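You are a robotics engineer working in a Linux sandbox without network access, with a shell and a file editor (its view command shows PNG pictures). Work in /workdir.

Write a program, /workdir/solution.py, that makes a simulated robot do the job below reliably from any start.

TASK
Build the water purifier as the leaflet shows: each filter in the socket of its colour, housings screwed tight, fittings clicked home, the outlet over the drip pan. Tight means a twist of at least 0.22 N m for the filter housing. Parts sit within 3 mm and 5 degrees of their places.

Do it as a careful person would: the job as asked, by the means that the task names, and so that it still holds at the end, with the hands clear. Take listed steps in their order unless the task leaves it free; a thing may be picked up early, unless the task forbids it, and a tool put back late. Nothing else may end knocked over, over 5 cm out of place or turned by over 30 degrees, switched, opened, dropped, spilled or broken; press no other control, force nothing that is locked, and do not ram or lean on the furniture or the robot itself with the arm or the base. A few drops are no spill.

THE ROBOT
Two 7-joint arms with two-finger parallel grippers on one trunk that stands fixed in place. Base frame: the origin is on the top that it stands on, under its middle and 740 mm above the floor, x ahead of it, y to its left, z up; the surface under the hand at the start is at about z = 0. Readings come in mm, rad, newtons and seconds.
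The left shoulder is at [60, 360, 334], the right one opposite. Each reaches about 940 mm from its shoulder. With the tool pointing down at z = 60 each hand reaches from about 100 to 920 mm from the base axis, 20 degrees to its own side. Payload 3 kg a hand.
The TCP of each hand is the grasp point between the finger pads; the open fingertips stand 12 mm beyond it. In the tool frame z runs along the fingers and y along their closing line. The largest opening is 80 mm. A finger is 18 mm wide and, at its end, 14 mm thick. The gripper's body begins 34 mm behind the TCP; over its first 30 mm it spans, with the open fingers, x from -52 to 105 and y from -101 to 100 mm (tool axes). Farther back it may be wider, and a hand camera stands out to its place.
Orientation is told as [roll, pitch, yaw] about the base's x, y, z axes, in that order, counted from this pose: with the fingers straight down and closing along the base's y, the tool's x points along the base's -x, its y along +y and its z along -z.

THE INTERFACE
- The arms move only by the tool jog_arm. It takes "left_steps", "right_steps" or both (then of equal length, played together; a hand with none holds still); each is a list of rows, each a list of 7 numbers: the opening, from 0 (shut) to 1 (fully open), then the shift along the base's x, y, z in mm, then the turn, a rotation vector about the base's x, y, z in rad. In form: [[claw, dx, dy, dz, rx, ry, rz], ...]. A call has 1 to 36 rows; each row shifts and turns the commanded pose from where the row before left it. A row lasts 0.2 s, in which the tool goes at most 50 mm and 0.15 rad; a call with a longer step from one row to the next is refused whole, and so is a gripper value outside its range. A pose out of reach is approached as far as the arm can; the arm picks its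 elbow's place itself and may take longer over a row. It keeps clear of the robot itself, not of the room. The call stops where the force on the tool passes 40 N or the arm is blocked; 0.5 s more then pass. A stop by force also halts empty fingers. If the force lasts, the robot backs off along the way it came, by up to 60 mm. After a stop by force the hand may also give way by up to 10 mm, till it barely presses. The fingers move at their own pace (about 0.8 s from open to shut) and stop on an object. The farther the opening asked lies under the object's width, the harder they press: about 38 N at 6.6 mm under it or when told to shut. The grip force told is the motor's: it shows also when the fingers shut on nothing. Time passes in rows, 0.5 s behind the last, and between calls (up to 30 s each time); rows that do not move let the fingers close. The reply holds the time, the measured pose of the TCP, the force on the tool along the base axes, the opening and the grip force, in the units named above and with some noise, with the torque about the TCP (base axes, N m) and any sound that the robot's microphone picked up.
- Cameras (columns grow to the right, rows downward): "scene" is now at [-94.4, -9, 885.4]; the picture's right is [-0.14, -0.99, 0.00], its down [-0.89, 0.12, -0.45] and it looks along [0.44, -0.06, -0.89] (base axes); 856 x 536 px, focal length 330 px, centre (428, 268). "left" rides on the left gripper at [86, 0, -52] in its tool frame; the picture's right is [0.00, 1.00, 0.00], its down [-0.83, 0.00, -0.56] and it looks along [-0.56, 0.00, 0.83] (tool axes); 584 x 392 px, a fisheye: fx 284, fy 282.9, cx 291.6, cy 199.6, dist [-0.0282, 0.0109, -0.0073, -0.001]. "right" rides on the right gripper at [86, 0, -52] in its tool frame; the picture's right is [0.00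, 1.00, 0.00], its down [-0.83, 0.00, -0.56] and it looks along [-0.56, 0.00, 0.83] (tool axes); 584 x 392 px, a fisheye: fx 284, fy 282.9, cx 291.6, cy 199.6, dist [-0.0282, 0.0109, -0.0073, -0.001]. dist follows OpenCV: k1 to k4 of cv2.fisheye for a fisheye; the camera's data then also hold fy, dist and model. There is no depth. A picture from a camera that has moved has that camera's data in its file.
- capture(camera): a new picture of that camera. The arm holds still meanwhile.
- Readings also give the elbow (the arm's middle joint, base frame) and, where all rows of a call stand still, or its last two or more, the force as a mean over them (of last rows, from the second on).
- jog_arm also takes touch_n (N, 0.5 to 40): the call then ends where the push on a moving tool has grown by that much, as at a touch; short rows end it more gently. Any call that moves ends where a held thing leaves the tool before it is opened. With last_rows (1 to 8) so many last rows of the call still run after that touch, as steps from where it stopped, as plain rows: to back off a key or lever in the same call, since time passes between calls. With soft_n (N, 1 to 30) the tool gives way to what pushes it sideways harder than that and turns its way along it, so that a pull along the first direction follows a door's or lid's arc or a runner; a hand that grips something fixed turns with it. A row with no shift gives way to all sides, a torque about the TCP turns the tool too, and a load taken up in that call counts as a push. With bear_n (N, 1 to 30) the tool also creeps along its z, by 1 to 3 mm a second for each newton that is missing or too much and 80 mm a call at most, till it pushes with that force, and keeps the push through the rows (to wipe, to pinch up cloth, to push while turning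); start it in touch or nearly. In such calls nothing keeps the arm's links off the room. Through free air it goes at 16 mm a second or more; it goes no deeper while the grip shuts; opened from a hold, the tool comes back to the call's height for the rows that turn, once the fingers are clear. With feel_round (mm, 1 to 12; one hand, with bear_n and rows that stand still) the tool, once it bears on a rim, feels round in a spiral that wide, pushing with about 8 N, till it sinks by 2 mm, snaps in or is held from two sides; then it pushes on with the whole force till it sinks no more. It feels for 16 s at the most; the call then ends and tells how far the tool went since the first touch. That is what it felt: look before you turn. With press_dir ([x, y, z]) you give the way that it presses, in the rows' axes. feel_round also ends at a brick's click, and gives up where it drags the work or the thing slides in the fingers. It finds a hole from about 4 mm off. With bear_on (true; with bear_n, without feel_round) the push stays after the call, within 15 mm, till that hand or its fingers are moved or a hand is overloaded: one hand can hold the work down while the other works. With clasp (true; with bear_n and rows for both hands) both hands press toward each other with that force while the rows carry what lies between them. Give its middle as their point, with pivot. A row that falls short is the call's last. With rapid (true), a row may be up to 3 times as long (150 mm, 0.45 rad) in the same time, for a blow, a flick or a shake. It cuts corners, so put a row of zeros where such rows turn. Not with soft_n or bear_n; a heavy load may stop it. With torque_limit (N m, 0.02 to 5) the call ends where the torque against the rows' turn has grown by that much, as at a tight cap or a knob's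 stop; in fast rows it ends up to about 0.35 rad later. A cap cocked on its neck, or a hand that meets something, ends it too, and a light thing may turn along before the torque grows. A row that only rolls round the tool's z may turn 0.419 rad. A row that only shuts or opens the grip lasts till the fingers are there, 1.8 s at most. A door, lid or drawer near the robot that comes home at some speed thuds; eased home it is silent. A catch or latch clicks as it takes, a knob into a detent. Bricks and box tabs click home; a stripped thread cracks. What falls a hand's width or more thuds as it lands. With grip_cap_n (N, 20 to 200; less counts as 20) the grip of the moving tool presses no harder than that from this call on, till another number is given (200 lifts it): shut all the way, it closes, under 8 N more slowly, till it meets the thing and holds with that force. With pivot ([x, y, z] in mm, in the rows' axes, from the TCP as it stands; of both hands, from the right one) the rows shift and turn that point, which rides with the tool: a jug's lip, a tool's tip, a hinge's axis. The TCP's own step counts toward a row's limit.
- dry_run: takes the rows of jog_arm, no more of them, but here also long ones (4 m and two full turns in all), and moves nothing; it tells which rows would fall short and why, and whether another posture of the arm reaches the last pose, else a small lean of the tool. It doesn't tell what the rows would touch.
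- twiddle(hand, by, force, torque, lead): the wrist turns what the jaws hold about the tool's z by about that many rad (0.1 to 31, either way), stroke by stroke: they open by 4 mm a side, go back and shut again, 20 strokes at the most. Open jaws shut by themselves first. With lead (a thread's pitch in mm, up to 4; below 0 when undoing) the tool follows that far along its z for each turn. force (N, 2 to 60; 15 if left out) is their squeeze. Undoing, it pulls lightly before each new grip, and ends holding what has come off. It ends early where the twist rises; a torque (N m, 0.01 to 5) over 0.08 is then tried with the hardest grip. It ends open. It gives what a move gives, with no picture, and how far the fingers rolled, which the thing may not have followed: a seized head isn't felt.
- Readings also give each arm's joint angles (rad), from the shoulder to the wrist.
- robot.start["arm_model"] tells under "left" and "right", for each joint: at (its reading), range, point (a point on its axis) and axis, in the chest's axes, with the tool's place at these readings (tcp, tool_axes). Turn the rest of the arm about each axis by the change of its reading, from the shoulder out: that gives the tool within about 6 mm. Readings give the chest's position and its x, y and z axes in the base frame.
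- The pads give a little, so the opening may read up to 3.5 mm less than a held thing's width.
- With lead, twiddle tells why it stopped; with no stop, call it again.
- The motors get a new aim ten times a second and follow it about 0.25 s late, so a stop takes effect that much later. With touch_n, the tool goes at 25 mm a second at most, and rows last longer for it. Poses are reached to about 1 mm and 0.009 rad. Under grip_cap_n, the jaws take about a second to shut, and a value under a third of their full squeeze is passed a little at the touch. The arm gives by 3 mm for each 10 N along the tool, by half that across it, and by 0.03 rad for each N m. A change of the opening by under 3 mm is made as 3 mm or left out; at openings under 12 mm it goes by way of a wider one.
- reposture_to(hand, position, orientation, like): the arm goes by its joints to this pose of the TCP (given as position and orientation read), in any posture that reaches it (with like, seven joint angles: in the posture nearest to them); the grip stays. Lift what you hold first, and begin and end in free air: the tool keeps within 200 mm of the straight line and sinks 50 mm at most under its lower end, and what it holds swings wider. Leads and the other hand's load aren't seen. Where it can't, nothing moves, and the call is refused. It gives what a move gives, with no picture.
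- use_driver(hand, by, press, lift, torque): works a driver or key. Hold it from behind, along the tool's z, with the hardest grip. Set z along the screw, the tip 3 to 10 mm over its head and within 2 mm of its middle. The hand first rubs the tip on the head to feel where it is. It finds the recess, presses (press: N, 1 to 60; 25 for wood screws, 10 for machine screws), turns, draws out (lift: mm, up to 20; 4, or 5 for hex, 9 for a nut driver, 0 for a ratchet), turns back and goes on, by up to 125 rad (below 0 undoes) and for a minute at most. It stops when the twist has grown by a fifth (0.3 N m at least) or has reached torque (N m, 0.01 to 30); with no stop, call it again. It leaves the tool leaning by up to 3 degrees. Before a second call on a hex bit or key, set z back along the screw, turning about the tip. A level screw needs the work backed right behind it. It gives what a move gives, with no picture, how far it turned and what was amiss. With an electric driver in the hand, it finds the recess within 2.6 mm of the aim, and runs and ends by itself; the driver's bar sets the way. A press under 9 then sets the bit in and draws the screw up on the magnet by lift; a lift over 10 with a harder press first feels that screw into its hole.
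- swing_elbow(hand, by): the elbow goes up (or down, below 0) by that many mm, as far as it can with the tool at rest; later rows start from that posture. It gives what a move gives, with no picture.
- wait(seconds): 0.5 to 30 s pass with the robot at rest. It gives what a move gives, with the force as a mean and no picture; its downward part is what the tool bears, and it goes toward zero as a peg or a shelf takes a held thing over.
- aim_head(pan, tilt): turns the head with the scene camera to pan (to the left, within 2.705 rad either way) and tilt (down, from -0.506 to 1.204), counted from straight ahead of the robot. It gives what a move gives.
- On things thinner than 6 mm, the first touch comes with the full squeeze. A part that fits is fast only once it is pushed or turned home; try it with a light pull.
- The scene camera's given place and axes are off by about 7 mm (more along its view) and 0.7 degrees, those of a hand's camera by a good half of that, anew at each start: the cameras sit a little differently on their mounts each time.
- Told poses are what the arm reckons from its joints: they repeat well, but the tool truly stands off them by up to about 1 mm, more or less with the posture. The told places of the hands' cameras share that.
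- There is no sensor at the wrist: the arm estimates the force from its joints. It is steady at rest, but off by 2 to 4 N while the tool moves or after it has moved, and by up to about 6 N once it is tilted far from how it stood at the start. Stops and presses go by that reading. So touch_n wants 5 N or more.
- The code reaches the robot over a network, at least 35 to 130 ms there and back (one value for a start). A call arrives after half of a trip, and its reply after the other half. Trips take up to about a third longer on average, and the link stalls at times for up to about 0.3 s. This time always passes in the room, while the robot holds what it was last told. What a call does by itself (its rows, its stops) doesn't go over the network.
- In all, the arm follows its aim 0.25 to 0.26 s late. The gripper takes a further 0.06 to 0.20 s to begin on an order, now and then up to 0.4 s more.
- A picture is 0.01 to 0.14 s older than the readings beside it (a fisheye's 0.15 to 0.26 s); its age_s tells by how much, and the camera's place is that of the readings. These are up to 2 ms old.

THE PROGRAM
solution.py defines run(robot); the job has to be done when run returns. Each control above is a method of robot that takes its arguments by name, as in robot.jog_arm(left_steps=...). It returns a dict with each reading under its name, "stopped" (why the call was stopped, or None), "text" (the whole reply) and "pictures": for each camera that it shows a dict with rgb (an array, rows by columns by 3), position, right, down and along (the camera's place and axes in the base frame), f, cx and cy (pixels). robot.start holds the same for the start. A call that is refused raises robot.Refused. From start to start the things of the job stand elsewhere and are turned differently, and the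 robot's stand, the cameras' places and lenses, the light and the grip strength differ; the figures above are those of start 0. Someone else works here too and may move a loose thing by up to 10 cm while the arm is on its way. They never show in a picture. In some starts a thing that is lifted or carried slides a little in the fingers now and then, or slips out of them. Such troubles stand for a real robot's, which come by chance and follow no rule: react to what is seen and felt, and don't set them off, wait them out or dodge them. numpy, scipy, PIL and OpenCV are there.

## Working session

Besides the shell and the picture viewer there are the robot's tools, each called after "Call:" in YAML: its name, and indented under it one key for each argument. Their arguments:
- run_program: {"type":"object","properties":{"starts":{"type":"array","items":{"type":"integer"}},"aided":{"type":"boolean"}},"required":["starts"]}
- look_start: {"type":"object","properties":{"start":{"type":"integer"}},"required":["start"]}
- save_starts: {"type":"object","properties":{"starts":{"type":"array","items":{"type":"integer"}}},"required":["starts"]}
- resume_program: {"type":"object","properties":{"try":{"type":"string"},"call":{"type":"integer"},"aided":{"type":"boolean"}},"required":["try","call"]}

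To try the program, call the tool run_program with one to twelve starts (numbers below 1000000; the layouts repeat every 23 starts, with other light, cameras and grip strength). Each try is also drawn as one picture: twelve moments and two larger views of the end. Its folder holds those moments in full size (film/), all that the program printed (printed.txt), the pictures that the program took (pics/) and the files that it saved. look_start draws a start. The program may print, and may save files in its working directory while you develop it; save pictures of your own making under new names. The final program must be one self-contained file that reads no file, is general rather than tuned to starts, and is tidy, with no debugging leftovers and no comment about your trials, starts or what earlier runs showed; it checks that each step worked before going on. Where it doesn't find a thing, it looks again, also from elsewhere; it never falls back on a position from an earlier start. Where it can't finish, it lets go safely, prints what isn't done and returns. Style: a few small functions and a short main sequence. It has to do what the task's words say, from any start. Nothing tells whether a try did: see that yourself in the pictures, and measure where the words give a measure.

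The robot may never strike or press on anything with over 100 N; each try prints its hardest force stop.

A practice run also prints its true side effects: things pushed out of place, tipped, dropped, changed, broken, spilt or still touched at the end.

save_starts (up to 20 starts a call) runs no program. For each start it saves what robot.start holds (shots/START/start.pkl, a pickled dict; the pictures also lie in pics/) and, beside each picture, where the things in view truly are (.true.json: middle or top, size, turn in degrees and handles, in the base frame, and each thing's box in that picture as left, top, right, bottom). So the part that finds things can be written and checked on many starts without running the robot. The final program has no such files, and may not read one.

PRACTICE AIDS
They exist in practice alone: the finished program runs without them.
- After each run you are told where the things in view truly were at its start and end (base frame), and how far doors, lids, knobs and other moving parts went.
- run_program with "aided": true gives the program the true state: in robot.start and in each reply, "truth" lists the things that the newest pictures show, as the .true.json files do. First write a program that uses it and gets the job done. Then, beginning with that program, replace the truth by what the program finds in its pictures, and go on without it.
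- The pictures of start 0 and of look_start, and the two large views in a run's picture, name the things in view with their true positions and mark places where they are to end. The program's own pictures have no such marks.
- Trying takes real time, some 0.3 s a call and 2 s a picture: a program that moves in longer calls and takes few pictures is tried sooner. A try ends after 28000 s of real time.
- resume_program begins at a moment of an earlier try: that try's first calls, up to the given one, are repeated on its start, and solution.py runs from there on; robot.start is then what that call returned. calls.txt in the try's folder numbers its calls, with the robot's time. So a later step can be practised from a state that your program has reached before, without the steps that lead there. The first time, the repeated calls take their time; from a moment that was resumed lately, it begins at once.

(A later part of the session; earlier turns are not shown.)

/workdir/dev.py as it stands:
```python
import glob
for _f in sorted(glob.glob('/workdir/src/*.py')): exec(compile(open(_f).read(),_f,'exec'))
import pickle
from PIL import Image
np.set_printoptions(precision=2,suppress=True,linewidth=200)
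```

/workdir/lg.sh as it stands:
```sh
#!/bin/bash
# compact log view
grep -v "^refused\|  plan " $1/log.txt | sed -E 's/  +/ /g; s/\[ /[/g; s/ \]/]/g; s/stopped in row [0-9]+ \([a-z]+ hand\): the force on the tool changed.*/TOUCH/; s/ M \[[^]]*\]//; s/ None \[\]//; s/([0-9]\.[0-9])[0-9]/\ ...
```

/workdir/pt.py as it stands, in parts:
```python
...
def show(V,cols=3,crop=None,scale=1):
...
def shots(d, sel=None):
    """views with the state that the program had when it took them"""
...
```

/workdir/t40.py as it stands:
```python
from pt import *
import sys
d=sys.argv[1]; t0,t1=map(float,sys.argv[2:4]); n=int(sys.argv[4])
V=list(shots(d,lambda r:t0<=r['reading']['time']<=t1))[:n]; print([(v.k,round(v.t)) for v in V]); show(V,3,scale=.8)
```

```bash
cd /workdir && for s in 27 43 29 34 45 32; do echo == $s; ./lg.sh runs/029_start$s 200 | grep -E "^!!|\* |search" | uniq | cut -c1-200 | head -50; done
```

```text
== 27
!! the fingers did not close on the gasket t229
!! no free way for the left arm t251
 search 190 [('gasket', array([161., 153., 0., -0., 0., 0.]))]
 * twiddle t554 the twist at the wrist rose to the torque asked for []
 * twiddle t712 the twist at the wrist rose to the torque asked for []
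 * twiddle t850 the twist at the wrist rose to the torque asked for []
 * twiddle t1002 the twist at the wrist rose to the torque asked for []
 * jog_arm t1070 ['heard: snap']
 * jog_arm t1160 ['heard: snap']
 * jog_arm t1214 ['heard: snap']
 * jog_arm t1282 ['heard: snap']
 * jog_arm t1345 ['heard: snap']
 * jog_arm t1573 ['heard: snap']
== 43
!! the fingers did not close on the gasket t136
 search 190 [('gasket', array([445., -311., -0., -0., -0., -0.]))]
 * twiddle t639 the twist at the wrist rose to the torque asked for []
 * twiddle t775 the twist at the wrist rose to the torque asked for []
 * twiddle t906 the twist at the wrist rose to the torque asked for []
!! the housing does not go into its seat t990
!! the housing is not where it was t1011
 search 190 []
 * twiddle t1170 the twist at the wrist rose to the torque asked for []
 * jog_arm t1265 stopped in row 5 (right hand): the held thing left the tool; the commanded pose is now the measured one []
!! the jumper slipped out of the fingers t1265
 search 190 [('jumper', None)]
 search 2000 [('jumper', None)]
!! the base has been moved t1400
 search 190 [('jumper', None)]
 search 2000 [('jumper', None)]
!! the base has been moved t1552
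 search 190 [('jumper', None)]
 search 2000 [('jumper', None)]
!! the base has been moved t1693
 search 190 [('jumper', None)]
 search 2000 [('jumper', None)]
!! the base has been moved t1853
 search 190 [('jumper', None)]
 search 2000 [('jumper', None)]
!! the base has been moved t2007
 search 190 [('jumper', None)]
 search 2000 [('jumper', None)]
!! the base has been moved t2161
 search 190 [('jumper', None)]
 search 2000 [('jumper', None)]
!! the base has been moved t2305
 search 190 [('jumper', None)]
 search 2000 [('jumper', None)]
!! the base has been moved t2454
== 29
 * reposture_to t175 stopped (left hand): the held thing left the tool; the commanded pose is now the measured one ['heard: thud']
!! the gasket slipped out of the fingers t175
 search 190 [('gasket', array([350., -258., 0., -0., -0., -0.]))]
 * jog_arm t363 stopped in row 5 (left hand): it sank and bears again, or is held from two sides; the commanded pose is now the measured one []
 * twiddle t622 the twist at the wrist rose to the torque asked for []
!! the housing has been moved t631
 search 190 [('housing', array([214., 439., 27., 40., -100., -103.]))]
 * twiddle t813 the twist at the wrist rose to the torque asked for []
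 * twiddle t941 the twist at the wrist rose to the torque asked for []
!! the fingers did not close on the housing t965
 search 190 [('housing', array([235., 427., 27., 54., -86., -89.]))]
 * jog_arm t1142 stopped in row 5 (left hand): it sank and bears again, or is held from two sides; the commanded pose is now the measured one []
 * twiddle t1231 the twist at the wrist rose to the torque asked for []
 * jog_arm t1301 ['heard: snap']
 * reposture_to t1394 stopped (right hand): the held thing left the tool; the commanded pose is now the measured one ['heard: thud']
!! the jumper slipped out of the fingers t1394
 search 190 [('jumper', array([508., 302., 10., 15., -122., -118.]))]
!! the jumper is not where it was t1442
 search 190 []
 * reposture_to t1495 stopped (left hand): the held thing left the tool; the commanded pose is now the measured one []
!! the jumper slipped out of the fingers t1495
 search 190 [('jumper', None)]
 search 2000 [('jumper', None)]
 * reposture_to t1631 stopped (right hand): the held thing left the tool; the commanded pose is now the measured one ['heard: thud']
!! the jumper slipped out of the fingers t1631
 search 190 [('jumper', None), ('jumper', None)]
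 search 2000 [('jumper', None), ('jumper', array([482., 235., -0., 0., -0., 4.]))]
 * jog_arm t1760 stopped in row 3 (right hand): the force on the tool passed its limit at 88 N (the readings are from after the stop); the commanded pose is now the me []
!! the jumper slipped out of the fingers t1760
 search 190 [('jumper', None), ('jumper', None)]
 search 2000 [('jumper', None), ('jumper', None)]
!! no jumper is to be seen t1843
 search 190 [('jumper', None), ('jumper', None)]
 search 2000 [('jumper', None), ('jumper', None)]
!! no jumper is to be seen t1929
 search 190 [('jumper', None), ('jumper', None)]
 search 2000 [('jumper', None), ('jumper', None)]
!! no jumper is to be seen t2014
 search 190 [('jumper', None), ('jumper', None)]
 search 2000 [('jumper', None), ('jumper', None)]
!! no jumper is to be seen t2091
== 34
 * reposture_to t282 stopped (right hand): the held thing left the tool; the commanded pose is now the measured one ['heard: thud']
!! the gasket slipped out of the fingers t282
 search 190 [('gasket', array([572., -300., 0., -0., -0., -0.]))]
 * reposture_to t329 stopped (right hand): the held thing left the tool; the commanded pose is now the measured one []
!! the gasket slipped out of the fingers t329
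 search 190 [('gasket', None)]
 search 2000 [('gasket', None)]
!! no gasket is to be seen t401
 search 190 [('gasket', None)]
 search 2000 [('gasket', None)]
!! no gasket is to be seen t471
 search 190 [('gasket', None)]
 search 2000 [('gasket', None)]
!! no gasket is to be seen t556
 search 190 [('gasket', None)]
 search 2000 [('gasket', None)]
!! no gasket is to be seen t644
 search 190 [('gasket', None)]
 search 2000 [('gasket', None)]
!! no gasket is to be seen t731
 search 190 [('gasket', None)]
 search 2000 [('gasket', None)]
!! no gasket is to be seen t812
 search 190 [('gasket', None)]
 search 2000 [('gasket', None)]
!! no gasket is to be seen t895
== 45
 * reposture_to t158 stopped (left hand): the held thing left the tool; the commanded pose is now the measured one []
!! the gasket slipped out of the fingers t158
 search 190 [('gasket', None)]
 search 2000 [('gasket', None)]
!! no way to move the gasket t283
!! no gasket is to be seen t379
 search 190 [('gasket', None)]
 search 2000 [('gasket', None)]
!! no gasket is to be seen t468
 search 190 [('gasket', None)]
 search 2000 [('gasket', None)]
!! no gasket is to be seen t557
 search 190 [('gasket', None)]
 search 2000 [('gasket', None)]
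!! no gasket is to be seen t649
 search 190 [('gasket', None)]
 search 2000 [('gasket', None)]
!! no gasket is to be seen t737
 search 190 [('gasket', None)]
 search 2000 [('gasket', None)]
!! no gasket is to be seen t823
 search 190 [('gasket', None)]
 search 2000 [('gasket', None)]
!! no gasket is to be seen t914
 search 190 [('gasket', None)]
 search 2000 [('gasket', None)]
!! no gasket is to be seen t994
 search 190 [('gasket', None)]
 search 2000 [('gasket', None)]
!! no gasket is to be seen t1085
== 32
 * twiddle t618 the twist at the wrist rose to the torque asked for []
 * twiddle t748 the twist at the wrist rose to the torque asked for []
 * twiddle t879 the twist at the wrist rose to the torque asked for []
 * twiddle t1006 the twist at the wrist rose to the torque asked for []
!! the base has been moved t1068
 search 190 []
!! the base has been moved t1158
 search 190 []
!! the base has been moved t1251
 search 190 []
!! the base has been moved t1338
 search 190 []
!! the base has been moved t1432
 search 190 []
 * jog_arm t1532 ['heard: snap']
 * jog_arm t1609 stopped in row 5 (left hand): the force on the tool passed its limit at 62 N (the readings are from after the stop); the commanded pose is now the mea []
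!! the jumper does not click t1611
 search 190 []
 * jog_arm t1718 ['heard: snap']
 * jog_arm t1824 ['heard: snap']
 * jog_arm t1859 ['heard: snap']
 * jog_arm t1897 ['heard: snap']
 * jog_arm t2035 ['heard: snap']
```

```bash
cd /workdir && grep -H -B6 "slipped" runs/02[0-9]_start*/log.txt runs/02[0-9]_start*/printed.txt 2>/dev/null | grep -E "take |slipped|left the tool|gap " | sed -E 's/  +/ /g; s/the commanded pose.*measured one//' | cut -c1-190 | head -90
```

```text
runs/023_start5/log.txt- take drip pan right t2018 grasp 2 w 71 lean 15 hover 90 open 80
runs/023_start5/log.txt- gap 70.0 37.7 [ 0.14 0.23 0.05 -0.14 -0.33 0.33]
runs/023_start5/log.txt- * jog_arm t2031 stopped in row 4 (right hand): the held thing left the tool;  []
runs/023_start5/log.txt:!! the drip pan slipped out of the fingers t2031
runs/024_start5/log.txt-R lying-45/0 left cap 200 f 37.7 gap 55.9 55.9 ref [-0.1 0.5 -0.7 2.1 0.5 0.9] 0.9 chg [ 0.1 0.2 0. -0.6 -0.2 1. ] 0.9
runs/024_start5/log.txt- * jog_arm t230 stopped in row 4 (left hand): the held thing left the tool;  []
runs/024_start5/log.txt:!! the jumper slipped out of the fingers
runs/025_start29/log.txt- take gasket right t78 grasp 2 w 4.8 lean 15 hover 90 open 19.8
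runs/025_start29/log.txt- gap 4.1 18.7 [ 0.99 -0.56 -0.38 -0.27 0.31 -0.19]
runs/025_start29/log.txt- * jog_arm t120 stopped in row 4 (right hand): the held thing left the tool;  []
runs/025_start29/log.txt:!! the gasket slipped out of the fingers t120
runs/025_start34/log.txt- take gasket left t224 grasp 10 w 4.8 lean 15 hover 90 open 19.8
runs/025_start34/log.txt- gap 4.1 18.8 [-0.51 -0.04 -0.43 -0.46 0.19 -0.22]
runs/025_start34/log.txt- * reposture_to t242 stopped (left hand): the held thing left the tool;  ['heard: thud']
runs/025_start34/log.txt:!! the gasket slipped out of the fingers t242
runs/025_start34/log.txt- take jumper left t1414 grasp 14 w 57 lean 20 hover 90 open 72
runs/025_start34/log.txt- gap 56.1 18.2 [-0.56 -0.22 0.24 0.07 0. 0.14]
runs/025_start34/log.txt- * jog_arm t1438 stopped in row 4 (left hand): the held thing left the tool;  []
runs/025_start34/log.txt:!! the jumper slipped out of the fingers t1438
runs/025_start34/log.txt- take jumper right t1706 grasp 0 w 57 lean 0 hover 90 open 72
runs/025_start34/log.txt- gap 58.1 17.3 [-0.27 0.27 0.39 0.17 -0.18 0.12]
runs/025_start34/log.txt- * reposture_to t1728 stopped (right hand): the held thing left the tool;  []
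runs/025_start34/log.txt:!! the jumper slipped out of the fingers t1728
runs/025_start5/log.txt- take housing left t950 grasp 12 w 57 lean 14 hover 90 open 72
runs/025_start5/log.txt- gap 57.1 37.9 [ 0.81 -0.47 -0.16 0.13 -0.36 0.07]
runs/025_start5/log.txt- * jog_arm t972 stopped in row 4 (left hand): the held thing left the tool;  []
runs/025_start5/log.txt:!! the housing slipped out of the fingers t972
runs/026_start43/log.txt- take gasket right t71 grasp 2 w 4.8 lean 15 hover 90 open 19.8
runs/026_start43/log.txt- gap 2.9 20.5 [-0.42 0.01 -1.59 0.02 -0.22 -0.02]
runs/026_start43/log.txt- * jog_arm t95 stopped in row 4 (right hand): the held thing left the tool;  []
runs/026_start43/log.txt:!! the gasket slipped out of the fingers
runs/026_start5/log.txt- take gasket left t57 grasp 2 w 4.8 lean 15 hover 90 open 19.8
runs/026_start5/log.txt- gap 3.2 19.3 [-0.16 -0.12 -1.54 0.02 -0.27 -0.09]
runs/026_start5/log.txt- * reposture_to t72 stopped (left hand): the held thing left the tool;  ['heard: thud']
runs/026_start5/log.txt:!! the gasket slipped out of the fingers
runs/028_start29/log.txt- take gasket left t101 grasp 0 w 4.8 lean 0 hover 90 open 19.8
runs/028_start29/log.txt- gap 4.8 19.3 [ 0.23 -0.34 0.62 0.02 0.02 -0.06]
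runs/028_start29/log.txt- * reposture_to t116 stopped (left hand): the held thing left the tool;  []
runs/028_start29/log.txt:!! the gasket slipped out of the fingers
runs/029_start29/log.txt- take gasket left t160 grasp 0 w 4.8 lean 0 hover 90 open 19.8
runs/029_start29/log.txt- gap 4.8 19.1 [0.38 0.39 0.21 0.02 0.02 0.01]
runs/029_start29/log.txt- * reposture_to t175 stopped (left hand): the held thing left the tool;  ['heard: thud']
runs/029_start29/log.txt:!! the gasket slipped out of the fingers t175
runs/029_start29/log.txt- take jumper right t1380 grasp 11 w 57 lean 32 hover 90 open 72
runs/029_start29/log.txt- gap 57.8 17.5 [-0.04 0.15 -0.26 -0.06 -0.08 0.17]
runs/029_start29/log.txt- * reposture_to t1394 stopped (right hand): the held thing left the tool;  ['heard: thud']
runs/029_start29/log.txt:!! the jumper slipped out of the fingers t1394
runs/029_start29/log.txt- take jumper left t1479 grasp 11 w 57 lean 32 hover 90 open 72
runs/029_start29/log.txt- gap 58.1 17.2 [-0.24 -0.05 -0.23 0.23 -0.08 -0.1 ]
runs/029_start29/log.txt- * reposture_to t1495 stopped (left hand): the held thing left the tool;  []
runs/029_start29/log.txt:!! the jumper slipped out of the fingers t1495
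runs/029_start29/log.txt- take jumper right t1608 grasp 11 w 57 lean 32 hover 90 open 72
runs/029_start29/log.txt- gap 57.8 17.5 [-0.04 0.23 0.29 -0.04 0.03 -0.07]
runs/029_start29/log.txt- * reposture_to t1631 stopped (right hand): the held thing left the tool;  ['heard: thud']
runs/029_start29/log.txt:!! the jumper slipped out of the fingers t1631
runs/029_start29/log.txt- bear t1752 [-0.34 2.4 5.72 0.25 -0.12 -0.26] F [ 5.3 -1.7 6.3] M [ 0.03 -0.23 -0.08] gap 58.1 None []
runs/029_start29/log.txt- up t1753 [-0.22 -0. 7.62 0.25 -0.12 -0.26] F [-0.3 -0.3 -1.7] M [ 0.04 -0.18 -0.06] gap 58.1 None []
runs/029_start29/log.txt- touch t1755 [ 0.44 0.76 4.92 -0.15 -0.01 0.16] F [ 0.2 0.9 -2. ] M [-0.19 -0.11 0.02] gap 58.1 stopped in row 3 (right hand): the force on the tool changed by as mu
runs/029_start29/log.txt- bear t1756 [-0.01 1.71 -0.98 0.02 0.11 -0.1 ] F [ 4.8 -0.4 4.7] M [-0.18 -0.27 -0.05] gap 58.1 None []
runs/029_start29/log.txt- push t1759 [-0.13 3.67 -1.48 0.48 0.11 -0.38] F [ 2.5 -5.4 20.5] M [-0.42 -0.38 -0.05] gap 57.8 None []
runs/029_start29/log.txt:!! the jumper slipped out of the fingers t1760
runs/029_start34/log.txt- take gasket right t267 grasp 0 w 4.8 lean 0 hover 90 open 19.8
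runs/029_start34/log.txt- gap 4.8 19.0 [ 0.04 -0.29 0.47 -0.11 -0.11 -0.18]
runs/029_start34/log.txt- * reposture_to t282 stopped (right hand): the held thing left the tool;  ['heard: thud']
runs/029_start34/log.txt:!! the gasket slipped out of the fingers t282
runs/029_start34/log.txt- take gasket right t313 grasp 0 w 4.8 lean 0 hover 90 open 19.8
runs/029_start34/log.txt- gap 4.8 19.1 [-0.51 0.35 0.05 0.11 0.06 -0.01]
runs/029_start34/log.txt- * reposture_to t329 stopped (right hand): the held thing left the tool;  []
runs/029_start34/log.txt:!! the gasket slipped out of the fingers t329
runs/029_start43/log.txt- touch t1256 [ 0.34 0.07 12.47 0.06 -0.23 0.01] F [-1.4 -1.5 2.8] M [-0.16 0.13 0.41] gap 56.5 stopped in row 3 (right hand): the force on the tool changed by as muc
runs/029_start43/log.txt- bear t1257 [ 0.98 -0.03 12.11 -0.22 -0.09 -0.01] F [-1.4 0.1 8.1] M [-0.1 0.01 0.3 ] gap 56.5 None []
runs/029_start43/log.txt- up t1258 [-1.23 -0.85 14.2 -0.22 -0.09 -0.01] F [-1.4 -0.7 2.4] M [-0.08 0.25 0.14] gap 56.5 None []
runs/029_start43/log.txt- touch t1260 [ 0.07 0.15 12.13 0.29 -0.09 -0.01] F [-0.9 -1.4 3.4] M [-0.04 0.1 0.43] gap 56.5 stopped in row 3 (right hand): the force on the tool changed by as muc
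runs/029_start43/log.txt- bear t1262 [ 0.2 0.05 12.07 0. 0.06 -0.08] F [-1.2 -3. 9. ] M [-0.16 0.04 0.43] gap 56.5 None []
runs/029_start43/log.txt- * jog_arm t1265 stopped in row 5 (right hand): the held thing left the tool;  []
runs/029_start43/log.txt:!! the jumper slipped out of the fingers t1265
runs/029_start45/log.txt- take gasket left t133 grasp 8 w 4.8 lean 0 hover 90 open 19.8
runs/029_start45/log.txt- gap 4.8 20.7 [ 0.24 -0.12 0.31 -0.01 -0.1 -0.21]
runs/029_start45/log.txt- * reposture_to t158 stopped (left hand): the held thing left the tool;  []
runs/029_start45/log.txt:!! the gasket slipped out of the fingers t158
```

```bash
cd /workdir && ls runs | tail -40; ls runs/029_start29 | head -30; grep -c . runs/029_start29/calls.txt; grep -h "  take " runs/02[3-59]_start*/log.txt | awk '{print $2,$3}' | sed 's/ left//; s/ right//' | sort | uniq -c
```

```text
019_start18
019_start19
019_start20
019_start21
019_start22
020_start2
021_start2
022_start2
023_start0
023_start2
023_start5
024_start0
024_start2
024_start5
025_start27
025_start29
025_start34
025_start39
025_start43
025_start5
026_start27
026_start29
026_start34
026_start39
026_start43
026_start5
027_start27
027_start29
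027_start34
027_start43
028_start27
028_start29
028_start34
028_start43
029_start27
029_start29
029_start32
029_start34
029_start43
029_start45
calls.txt
film
film.png
log.txt
p001.pkl
p002.pkl
p003.pkl
p004.pkl
p005.pkl
p006.pkl
p007.pkl
p008.pkl
p009.pkl
p010.pkl
p011.pkl
p012.pkl
p013.pkl
p014.pkl
p015.pkl
p016.pkl
p017.pkl
p018.pkl
p019.pkl
p020.pkl
p021.pkl
p022.pkl
p023.pkl
p024.pkl
p025.pkl
p026.pkl
1233
     11 carbon filter
      8 drip grid
      8 drip pan
     97 gasket
      7 gauge
     54 housing
     84 jumper
      7 knob
     12 membrane filter
     10 mineral filter
     16 outlet
     10 sediment filter
```

```bash
cd /workdir && ./lg.sh runs/029_start43 210 | awk '/STEP jumper 1/{f=1} f' | head -70; python t40.py runs/029_start43 1180 1330 12
```

```text
STEP jumper 1 t1199
 take jumper right t1199 grasp 11 w 57 lean 32 hover 90 open 72
 sight jumper [0.8 0.4] [-0.8 -0.6 0.0] 
 gap 58.0 20.5 [0.1 0.6 0.3 -0.0 -0.0 -0.0]
 held 0.3 [-0.4 -1.3 0.7 1.9 0.8 0.4] [0 1 0 0 0 0] fit pick 
 whole 0.6 n10 [-0.7 -1.5] true [-0.9 -0.9] 0.4
 close 0.6 [-0.3 -1.8 0.0]
 touch t1228 [0.6 -0.3 12.8 0.1 -0.0 0.0] F [-0.6 0.9 1.9] gap 56.5 TOUCH
 bear t1230 [0.7 -0.4 12.8 -0.2 0.2 0.0] F [-1.4 -1.2 10.5] gap 56.5
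 up t1231 [0.4 -0.3 14.6 -0.2 0.2 0.0] F [0.3 0.6 1.3] gap 56.5
 touch t1233 [0.6 0.7 12.6 0.4 -0.2 0.0] F [-0.7 -0.2 2.1] gap 56.5 TOUCH
 bear t1234 [0.7 0.4 12.5 0.0 -0.0 0.1] F [-1.4 0.8 9.7] gap 56.5
 up t1235 [0.5 -0.8 14.6 0.0 -0.0 -0.0] F [-1.4 -0.2 1.6] gap 56.5
 touch t1237 [-0.0 -0.5 13.0 0.0 -0.1 0.0] F [-1.3 -0.1 2.5] gap 56.5 TOUCH
 bear t1239 [0.5 -0.8 12.5 -0.2 -0.1 0.0] F [-1.4 1.4 7.9] gap 56.5
 up t1240 [-0.2 0.8 14.4 0.0 -0.0 0.0] F [-1.7 -0.6 1.8] gap 56.5
 touch t1242 [0.3 0.2 12.2 0.0 -0.0 -0.0] F [-1.7 -1.1 2.2] gap 56.5 TOUCH
 bear t1243 [0.4 0.1 12.2 -0.2 0.1 -0.0] F [-2.2 -2.3 7.8] gap 56.5
 up t1244 [1.6 -0.3 14.3 -0.2 0.1 -0.0] F [-1.7 -0.5 1.1] gap 56.5
 touch t1247 [-0.7 -0.0 12.9 0.2 0.1 0.0] F [-2. -0.5 2.5] gap 56.5 TOUCH
 bear t1248 [-0.5 -0.2 12.6 0.1 -0.2 0.0] F [-1.9 0.4 8.] gap 56.5
 up t1249 [-1.9 0.3 15.1 0.1 -0.2 0.0] F [-1.7 -1. 1.9] gap 56.5
 touch t1251 [-0.3 -0.2 11.9 0.0 0.2 -0.0] F [-1.4 -0.7 3.8] gap 56.5 TOUCH
 bear t1253 [-0.3 -0.2 11.9 -0.1 0.3 0.0] F [-1.9 -2.1 9.2] gap 56.5
 up t1254 [0.7 0.2 15.1 0.1 0.2 0.0] F [-1.8 -0.8 2.3] gap 56.5
 touch t1256 [0.3 0.0 12.4 0.0 -0.2 0.0] F [-1.4 -1.5 2.8] gap 56.5 TOUCH
 bear t1257 [0.9 -0.0 12.1 -0.2 -0.0 -0.0] F [-1.4 0.1 8.1] gap 56.5
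 up t1258 [-1.2 -0.8 14.2 -0.2 -0.0 -0.0] F [-1.4 -0.7 2.4] gap 56.5
 touch t1260 [0.0 0.1 12.1 0.2 -0.0 -0.0] F [-0.9 -1.4 3.4] gap 56.5 TOUCH
 bear t1262 [0.2 0.0 12.0 0. 0.0 -0.0] F [-1.2 -3. 9.] gap 56.5
 * jog_arm t1265 stopped in row 5 (right hand): the held thing left the tool; the commanded pose is now the measured one []
!! the jumper slipped out of the fingers t1265
 refind base 0.9 [0.3 -0.0 -0.0 0.0 0. -0.0]
 true [-0.9 -0.5] 0.4
 search 190 [('jumper', None)]
 search 2000 [('jumper', None)]
STEP jumper 1 t1371
 take jumper left t1371 grasp 6 w 57 lean 37 hover 90 open 72
 sight jumper [0.9 0.4] [-0.0 -0.1 0.0] 
 gap 56.5 20.1 [-0.0 0.3 -0.7 -0.0 0.0 -0.2]
 held 0.5 [0.3 5.3 1.7 2.9 -1.1 0.8] [0 1 0 0 0 0] fit pick 
 whole 0.2 n72 [-0.0 0.7] true [-0.9 -0.5] 0.4
!! the base has been moved t1400
 held 0.8 [-0.8 -5.2 -1.2 1.9 -0.6 1.1] [0 1 0 0 0 0] fit pick 
 down t1422 [-0.1 -0.2 0.2 -0.1 0.0 -0.1] F [1.6 1.1 1.5] gap 56.2 TOUCH
 sight jumper [0.9 0.3] [0.1 1.2 0.0] 
 refind base 0.9 [-0.0 0.2 -0.0 0. 0.0 0.0]
 true [-1.1 -0.6] 0.4
 search 190 [('jumper', None)]
 search 2000 [('jumper', None)]
STEP jumper 1 t1518
 take jumper left t1518 grasp 6 w 57 lean 37 hover 90 open 72
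 sight jumper [0.9 0.4] [-0.0 -0.0 0.0] 
 gap 56.5 20.4 [1.1 0.3 -0.6 0.0 -0.0 -0.1]
 posture [0.6 0.0 0.7 2.9 -2.2 1.3 -2.6] [0.9 0.0 0.0 2.8 -1.9 0.8 -3.4] [0.4 0.0 0.5 2.8 -1.9 0.8 -3.4]
 posture [0.4 0.0 0.5 2.8 -1.9 0.8 -3.4] [0.9 0.0 0.0 2.8 -1.9 0.8 -3.4] [0.4 0.0 0.5 2.8 -1.9 0.8 -3.4]
 posture [0.4 0.0 0.5 2.8 -1.9 0.8 -3.4] [0.9 0.0 0.0 2.8 -1.9 0.8 -3.4] [0.4 0.0 0.5 2.8 -1.9 0.8 -3.4]
 posture [0.4 0.0 0.5 2.8 -1.9 0.8 -3.4] [0.9 0.0 0.0 2.8 -1.9 0.8 -3.4] [0.4 0.0 0.5 2.8 -1.9 0.8 -3.4]
 held 0.5 [0.0 5.1 1.2 4.2 -0.4 0.3] [0 1 0 0 0 0] fit pick 
 whole 0.1 n68 [-0.2 0.4] true [-1.1 -0.6] 0.4
!! the base has been moved t1552
 held 0.8 [-0.4 -3.5 -1.5 4.3 -1.0 1.6] [0 1 0 0 0 0] fit pick 
 down t1575 [-0.1 0.3 0.1 -0.0 -0.2 -0.0] F [1.8 -0.7 3.] gap 56.2 TOUCH
 sight jumper [0.9 0.4] [-0.2 1.2 0.0] 
 refind base 0.9 [0.0 -0.1 -0.0 0. 0.0 -0.0]
 true [-0.9 -0.6] 0.4
 search 190 [('jumper', None)]
 search 2000 [('jumper', None)]
STEP jumper 1 t1668
 take jumper left t1668 grasp 6 w 57 lean 37 hover 90 open 72
[(79, 1181), (80, 1190), (81, 1199), (82, 1209), (83, 1226), (84, 1278), (85, 1286), (86, 1298), (87, 1301), (88, 1310), (89, 1321), (90, 1330)]
```

View /workdir/v/a.png

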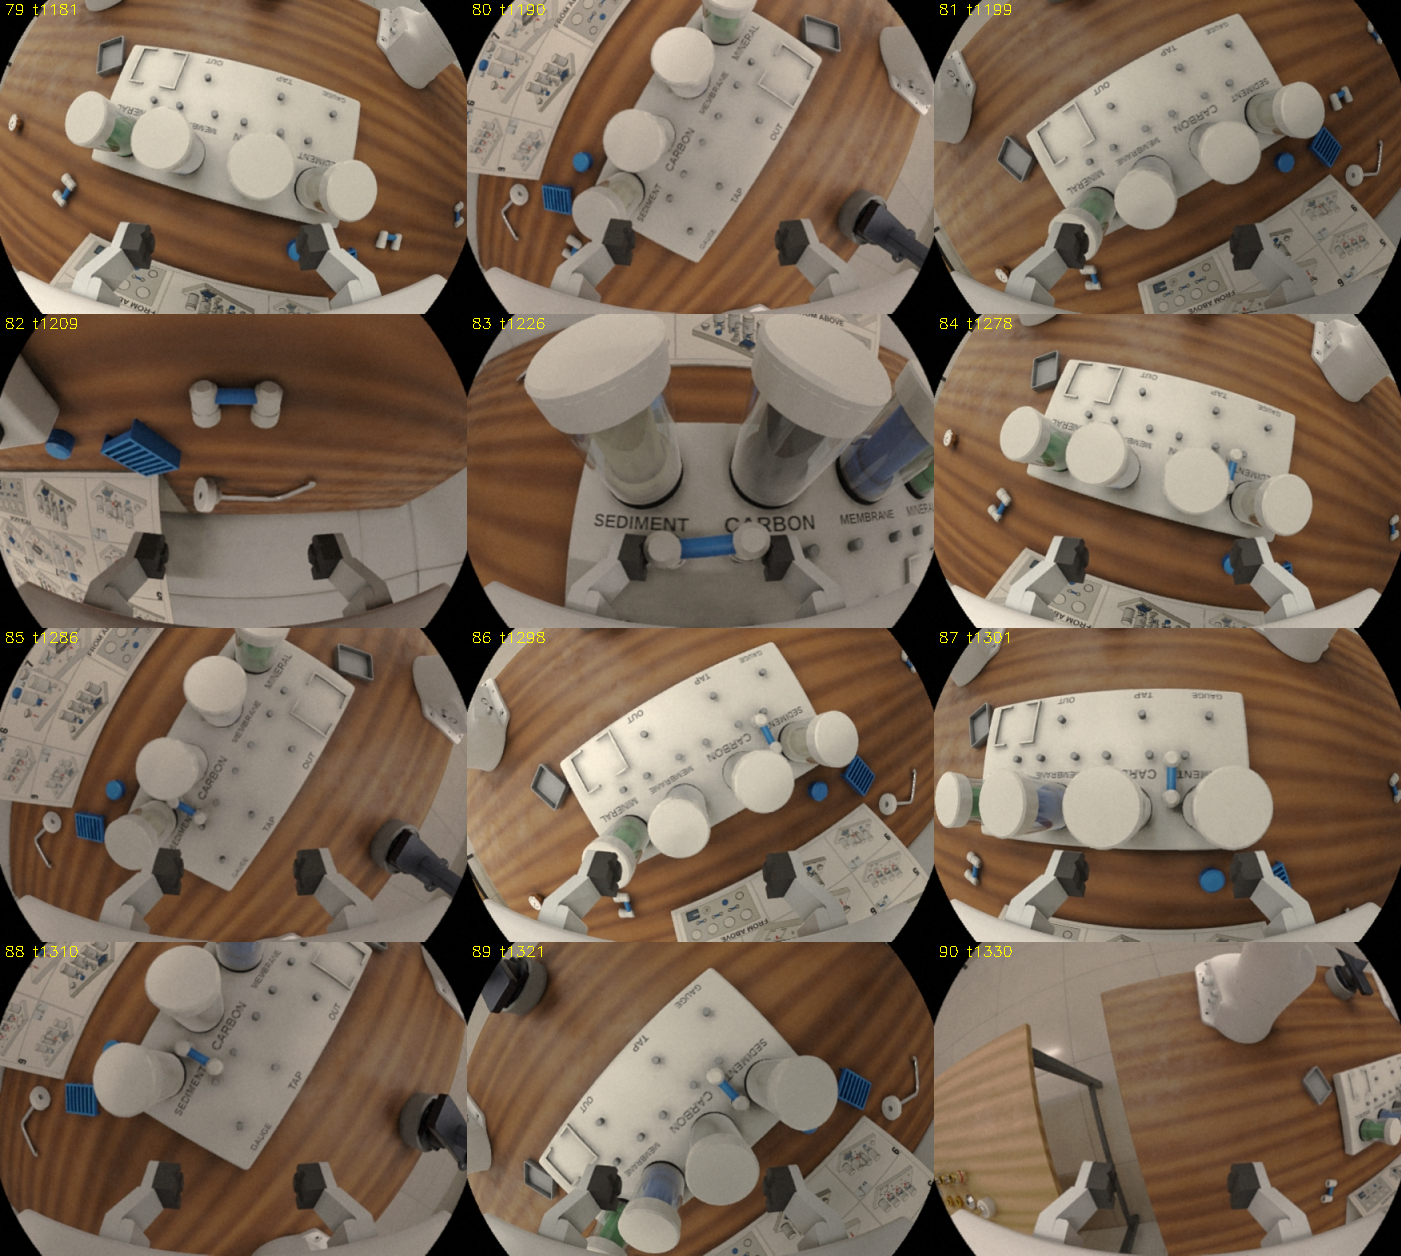

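```bash
cd /workdir && ./lg.sh runs/029_start29 210 | awk '/STEP jumper 2/{f=1} f' | head -75; python t40.py runs/029_start29 1490 1560 9
```

```text
STEP jumper 2 t1334
 take jumper right t1334 grasp 21 w 30 lean 22 hover 90 open 45
 sight jumper [0.8 0.4] [1.2 -1.2 0.0] 
 gap 29.6 18.2 [0.2 -0.1 -0.1 0.0 0. -0.1]
 held 0.6 [-0.9 2.3 -0.5 -1.0 -1.3 6.0] [0 1 0 0 0 1] fit pick 
 down t1376 [0.3 4.6 -0.0 -0.0 -0.0 -0.1] F [1.8 0. -0.2] gap 29.6 TOUCH
 sight jumper [0.7 0.4] [-1.0 1.2 0.0] 
 take jumper right t1380 grasp 11 w 57 lean 32 hover 90 open 72
 sight jumper [0.9 0.4] [0.1 -0.4 0.0] 
 gap 57.8 17.5 [-0.0 0.1 -0.2 -0.0 -0.0 0.1]
 * reposture_to t1394 stopped (right hand): the held thing left the tool; the commanded pose is now the measured one ['heard: thud']
!! the jumper slipped out of the fingers t1394
 refind base 0.9 [0.0 -0.2 -0.0 -0. 0.0 -0.0]
 true [0.5 -0.1] -0.4
 search 190 [('jumper', array([508., 302., 10., 15., -122., -118.]))]
STEP jumper 2 t1436
 take jumper left t1436 grasp 11 w 57 lean 32 hover 90 open 72
 sight jumper [0.3 0.2] [0. 0. 0.] 
!! the jumper is not where it was t1442
 refind base 0.9 [-0.1 0.1 -0.0 0. 0.0 0.0]
 true [0.4 -0.2] -0.4
 left? drip grid [516.7 289.5 10.1] 0.4 [np.float64(0.9), np.float64(1.0), np.float64(0.9)] err [-3.2 5.5 0.1]
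 search 190 []
STEP jumper 2 t1479
 take jumper left t1479 grasp 11 w 57 lean 32 hover 90 open 72
 sight jumper [0.4 0.3] [1.2 -3.4 0.0] 
 left? drip grid [516.7 289.5 10.1] 0.4 [np.float64(0.9)] err [-3.2 5.5 0.1]
 gap 58.1 17.2 [-0.2 -0.0 -0.2 0.2 -0.0 -0.1]
 * reposture_to t1495 stopped (left hand): the held thing left the tool; the commanded pose is now the measured one []
!! the jumper slipped out of the fingers t1495
 refind base 0.9 [0.0 0.0 -0.0 0. 0. -0.]
 true [0.3 -0.2] -0.4
 search 190 [('jumper', None)]
 search 2000 [('jumper', None)]
STEP jumper 2 t1570
 take jumper right t1570 grasp 19 w 30 lean 45 hover 90 open 45
 sight jumper [0.9 0.4] [0.1 0.1 0.0] 
 gap 29.6 18.5 [-0.2 -0.0 0.4 0.1 -0.0 -0.1]
 held 0.9 [0.4 0.2 0.5 -0.5 0.1 0.9] [0 0 0 0 0 0] fit pick 
 down t1604 [0.2 0.1 0.1 0.2 0.0 -0.] F [0.6 2. -0.6] gap 29.6 TOUCH
 sight jumper [0.9 0.4] [1.0 0.1 0.0] 
 take jumper right t1608 grasp 11 w 57 lean 32 hover 90 open 72
 sight jumper [0.9 0.4] [0.5 -0.9 0.0] 
 gap 57.8 17.5 [-0.0 0.2 0.2 -0.0 0.0 -0.0]
 * reposture_to t1631 stopped (right hand): the held thing left the tool; the commanded pose is now the measured one ['heard: thud']
!! the jumper slipped out of the fingers t1631
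 refind base 0.8 [-0.0 -0.1 -0.0 -0. 0.0 0.0]
 true [0.5 -0.2] -0.4
 search 190 [('jumper', None), ('jumper', None)]
 search 2000 [('jumper', None), ('jumper', array([482., 235., -0., 0., -0., 4.]))]
STEP jumper 2 t1714
 take jumper right t1714 grasp 1 w 57 lean 12 hover 90 open 72
 sight jumper [0.4] [-1.0 4.4 -0.0] 
 left? drip grid [516.7 289.5 10.1] 0.4 [np.float64(0.9)] err [-4.2 4.5 0.1]
 gap 58.1 17.8 [-0.1 -0.6 -0.6 -0.0 -0.2 -0.1]
 held 0.2 [0.2 -1.6 1.3 0.8 -0.0 -0.5] [0 1 0 0 0 0] fit pick 
 whole 0.7 n19 [0.0 0.0] true [0.5 -0.2] -0.4
 close 0.4 [0.0 0.4 0.3]
 touch t1750 [-0. 1.0 9.2 -0.1 0.1 0.2] F [-0.4 -0.1 -0.9] gap 58.1 TOUCH
 bear t1752 [-0.3 2.4 5.7 0.2 -0.1 -0.2] F [5.3 -1.7 6.3] gap 58.1
 up t1753 [-0.2 -0. 7.6 0.2 -0.1 -0.2] F [-0.3 -0.3 -1.7] gap 58.1
 touch t1755 [0.4 0.7 4.9 -0.1 -0.0 0.1] F [0.2 0.9 -2.] gap 58.1 TOUCH
 bear t1756 [-0.0 1.7 -0.9 0.0 0.1 -0.1] F [4.8 -0.4 4.7] gap 58.1
 push t1759 [-0.1 3.6 -1.4 0.4 0.1 -0.3] F [2.5 -5.4 20.5] gap 57.8
 * jog_arm t1760 stopped in row 3 (right hand): the force on the tool passed its limit at 88 N (the readings are from after the stop); the commanded pose is now the me []
!! the jumper slipped out of the fingers t1760
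 refind base 0.9 [0.0 -0. -0.0 0. 0. -0.]
 true [0.5 -0.2] -0.4
 search 190 [('jumper', None), ('jumper', None)]
 search 2000 [('jumper', None), ('jumper', None)]
STEP jumper 2 t1843
!! no jumper is to be seen t1843
 refind base 0.8 [0.0 0.0 -0.0 -0. 0.0 -0.0]
 true [0.4 -0.1] -0.4
 search 190 [('jumper', None), ('jumper', None)]
[(110, 1506), (111, 1509), (112, 1519), (113, 1522), (114, 1526), (115, 1530), (116, 1537), (117, 1540), (118, 1544)]
```

View /workdir/v/a.png

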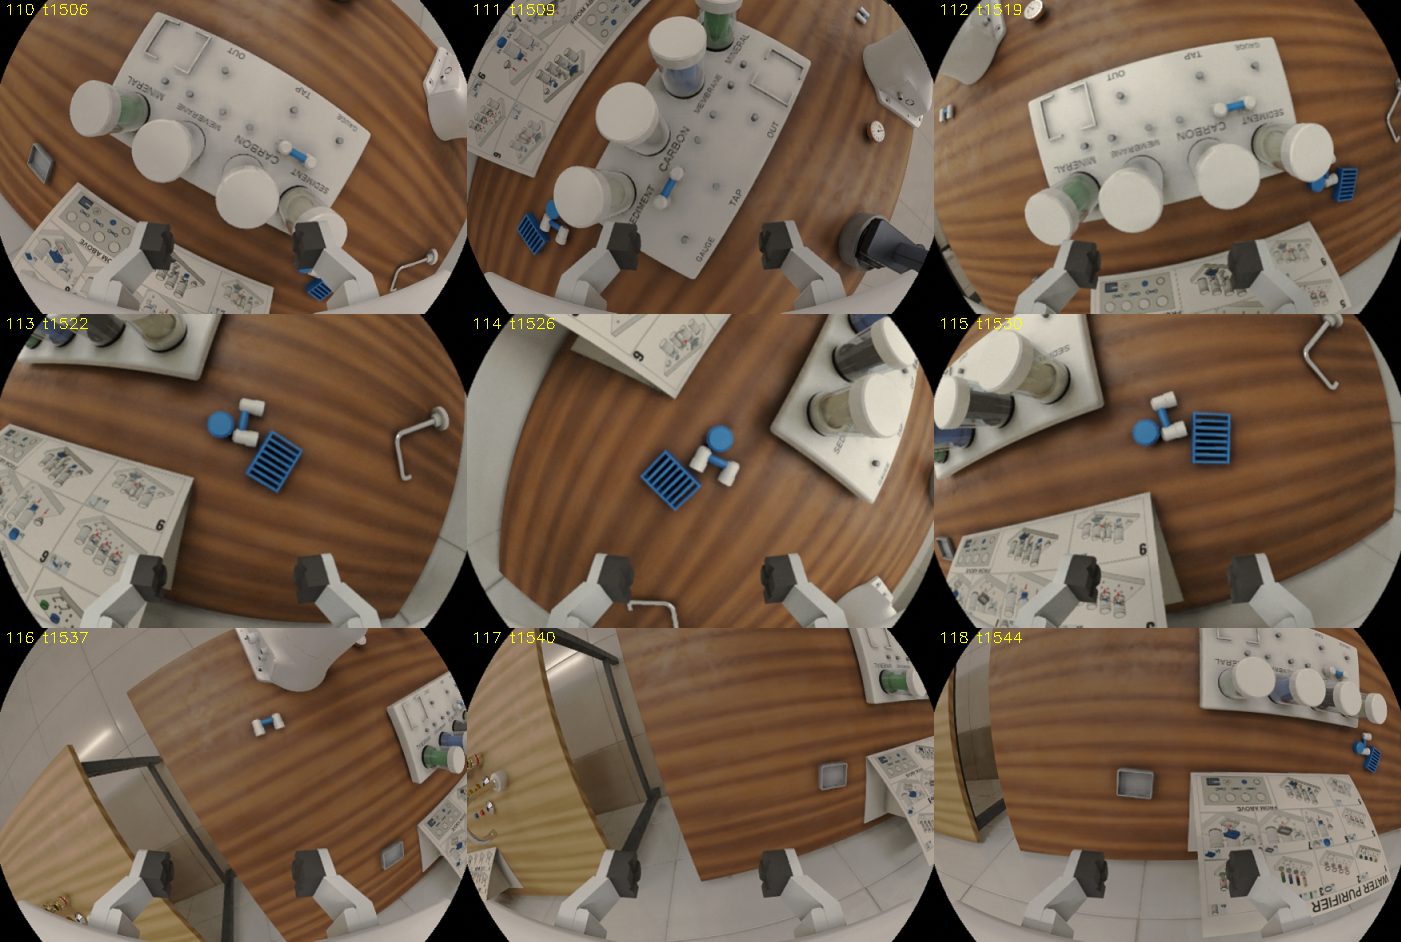

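```bash
cd /workdir && cat > t47.py <<'E'
from pt import *
V=[]
for d,t0,t1,n in (('runs/029_start34',330,370,6),('runs/029_start45',160,205,6)):
    V+=list(shots(d,lambda r:t0<=r['reading']['time']<=t1))[:n]
print([(v.k,round(v.t)) for v in V]); show(V,3,scale=.8)
E
python t47.py; sed -n 60,100p runs/029_start34/calls.txt | cut -c1-220; cat dv.py
```

```text
[(44, 341), (45, 345), (46, 348), (47, 352), (48, 356), (49, 358), (24, 165), (25, 173), (26, 182), (27, 185), (28, 194), (29, 204)]
60 75.1 s reposture_to
61 76.2 s wait
62 76.3 s capture
63 78.3 s reposture_to
64 79.4 s wait
65 79.5 s capture
66 82.0 s reposture_to
67 83.1 s wait
68 83.2 s capture
69 115.3 s jog_arm
70 117.3 s reposture_to
71 118.9 s reposture_to
72 120.4 s reposture_to
73 123.0 s reposture_to
74 124.8 s reposture_to
75 125.9 s wait
76 126.0 s capture
77 127.2 s reposture_to
78 129.3 s jog_arm
79 130.1 s reposture_to
80 132.3 s jog_arm
81 133.7 s jog_arm
82 136.3 s reposture_to
83 137.4 s reposture_to
84 138.4 s wait
85 138.5 s capture
86 139.8 s reposture_to
87 140.6 s reposture_to
88 141.4 s reposture_to
89 142.4 s jog_arm
90 144.0 s jog_arm
91 145.1 s wait
92 145.2 s capture
93 149.2 s jog_arm
94 151.6 s reposture_to
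95 154.0 s reposture_to
96 155.3 s wait
97 155.4 s capture
98 156.8 s reposture_to
99 158.1 s jog_arm
100 158.9 s reposture_to
from dev import *
import dev,os
def views(d,sel=None,cams=None):
    cams=cams or {n:Camera() for n in('left','right','scene')}; V=[]
    for f in sorted(glob.glob(d+'/p[0-9]*.pkl'))[sel or slice(None)]:
        r=pickle.load(open(f,'rb')); v=View(r['reply']['pictures'][r['name']],cams[r['name']],r['balls']); v.r=r; v.name=r['name']; v.truth=r['reply'].get('truth'); V.append(v)
    return V
def u8(a,g=1.4): return np.clip(a*g,0,255).astype(np.uint8)
def tile(ims,cols,out='/workdir/v/a.png'):
    h=max(i.shape[0] for i in ims); w=max(i.shape[1] for i in ims)
    ims=[np.pad(i,((0,h-i.shape[0]),(0,w-i.shape[1]),(0,0))) for i in ims]
    while len(ims)%cols: ims.append(ims[0]*0)
    Image.fromarray(np.vstack([np.hstack(ims[i:i+cols]) for i in range(0,len(ims),cols)])).save(out)
def truths(V):
    out=[]
    for v in V:
        for t in v.truth or []:
            if not any(t['name']==o['name'] and norm(np.subtract(t['centre'],o['centre']))<5 for o in out): out.append(t)
    return out
def overlay(view,things,size=(400,300),others=(),pad=14,whole=False):
    S=[Sight(view,t,[o for o in others if o is not t]) for t in things]
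    uv=np.vstack([view.project(apply(s.thing.pose,s.edges[:,:3])) for s in S])
    if not len(uv): return np.zeros((size[1],size[0],3),np.uint8)
    lo=np.maximum(uv.min(0)-pad,0).astype(int); hi=(uv.max(0)+pad).astype(int)
    if whole: lo=np.zeros(2,int); hi=np.array(view.open.shape[::-1])
    im=u8(view.rgb[lo[1]:hi[1],lo[0]:hi[0]]); s=min(size[0]/im.shape[1],size[1]/im.shape[0])
    im=cv2.resize(im,None,fx=s,fy=s,interpolation=cv2.INTER_CUBIC)
    for p in (uv-lo+.5)*s-.5: cv2.circle(im,(int(p[0]*16),int(p[1]*16)),9,(255,0,255),-1,cv2.LINE_AA,4)
    return im[::-1,::-1].copy()
def mid(d): return np.array([float(x) for x in [l for l in open(d+'/printed.txt') if l.startswith('table')][0].split('[')[1].split(']')[0].split()])
def p6(T): return np.r_[T[:3,3],np.degrees(rotvec(T))]
import json
def rundir(s): return [d for r in('013','017','018','019') for d in glob.glob(f'/workdir/runs/{r}_start{s}')][0]
def shot_truth(s):
    out=[]
    for f in glob.glob(f'/workdir/shots/{s}/pics/*.true.json'):
        d=json.load(open(f))
        for t in (d if isinstance(d,list) else d['things']):
            if not any(norm(np.subtract(t['centre'],o['centre']))<5 for o in out): out.append(t)
    return out
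def loadrun(d):
    s=pickle.load(open(d+'/state.pkl','rb')); cams={n:Camera() for n in('left','right','scene')}
    for n,(m,w) in s['cams'].items(): cams[n].mount,cams[n].woods=m,w
    return views(d,slice(1,19),cams),s
def sheet(d,sel,cols=3,size=(438,294),out='/workdir/v/a.png'):
    V=[v for i,v in enumerate(views(d),1) if i in sel]
    tile([cv2.resize(u8(v.rgb,1.25)[::-1,::-1] if v.name!='scene' else u8(v.rgb,1.25),size,interpolation=cv2.INTER_AREA) for v in V],cols,out)
```

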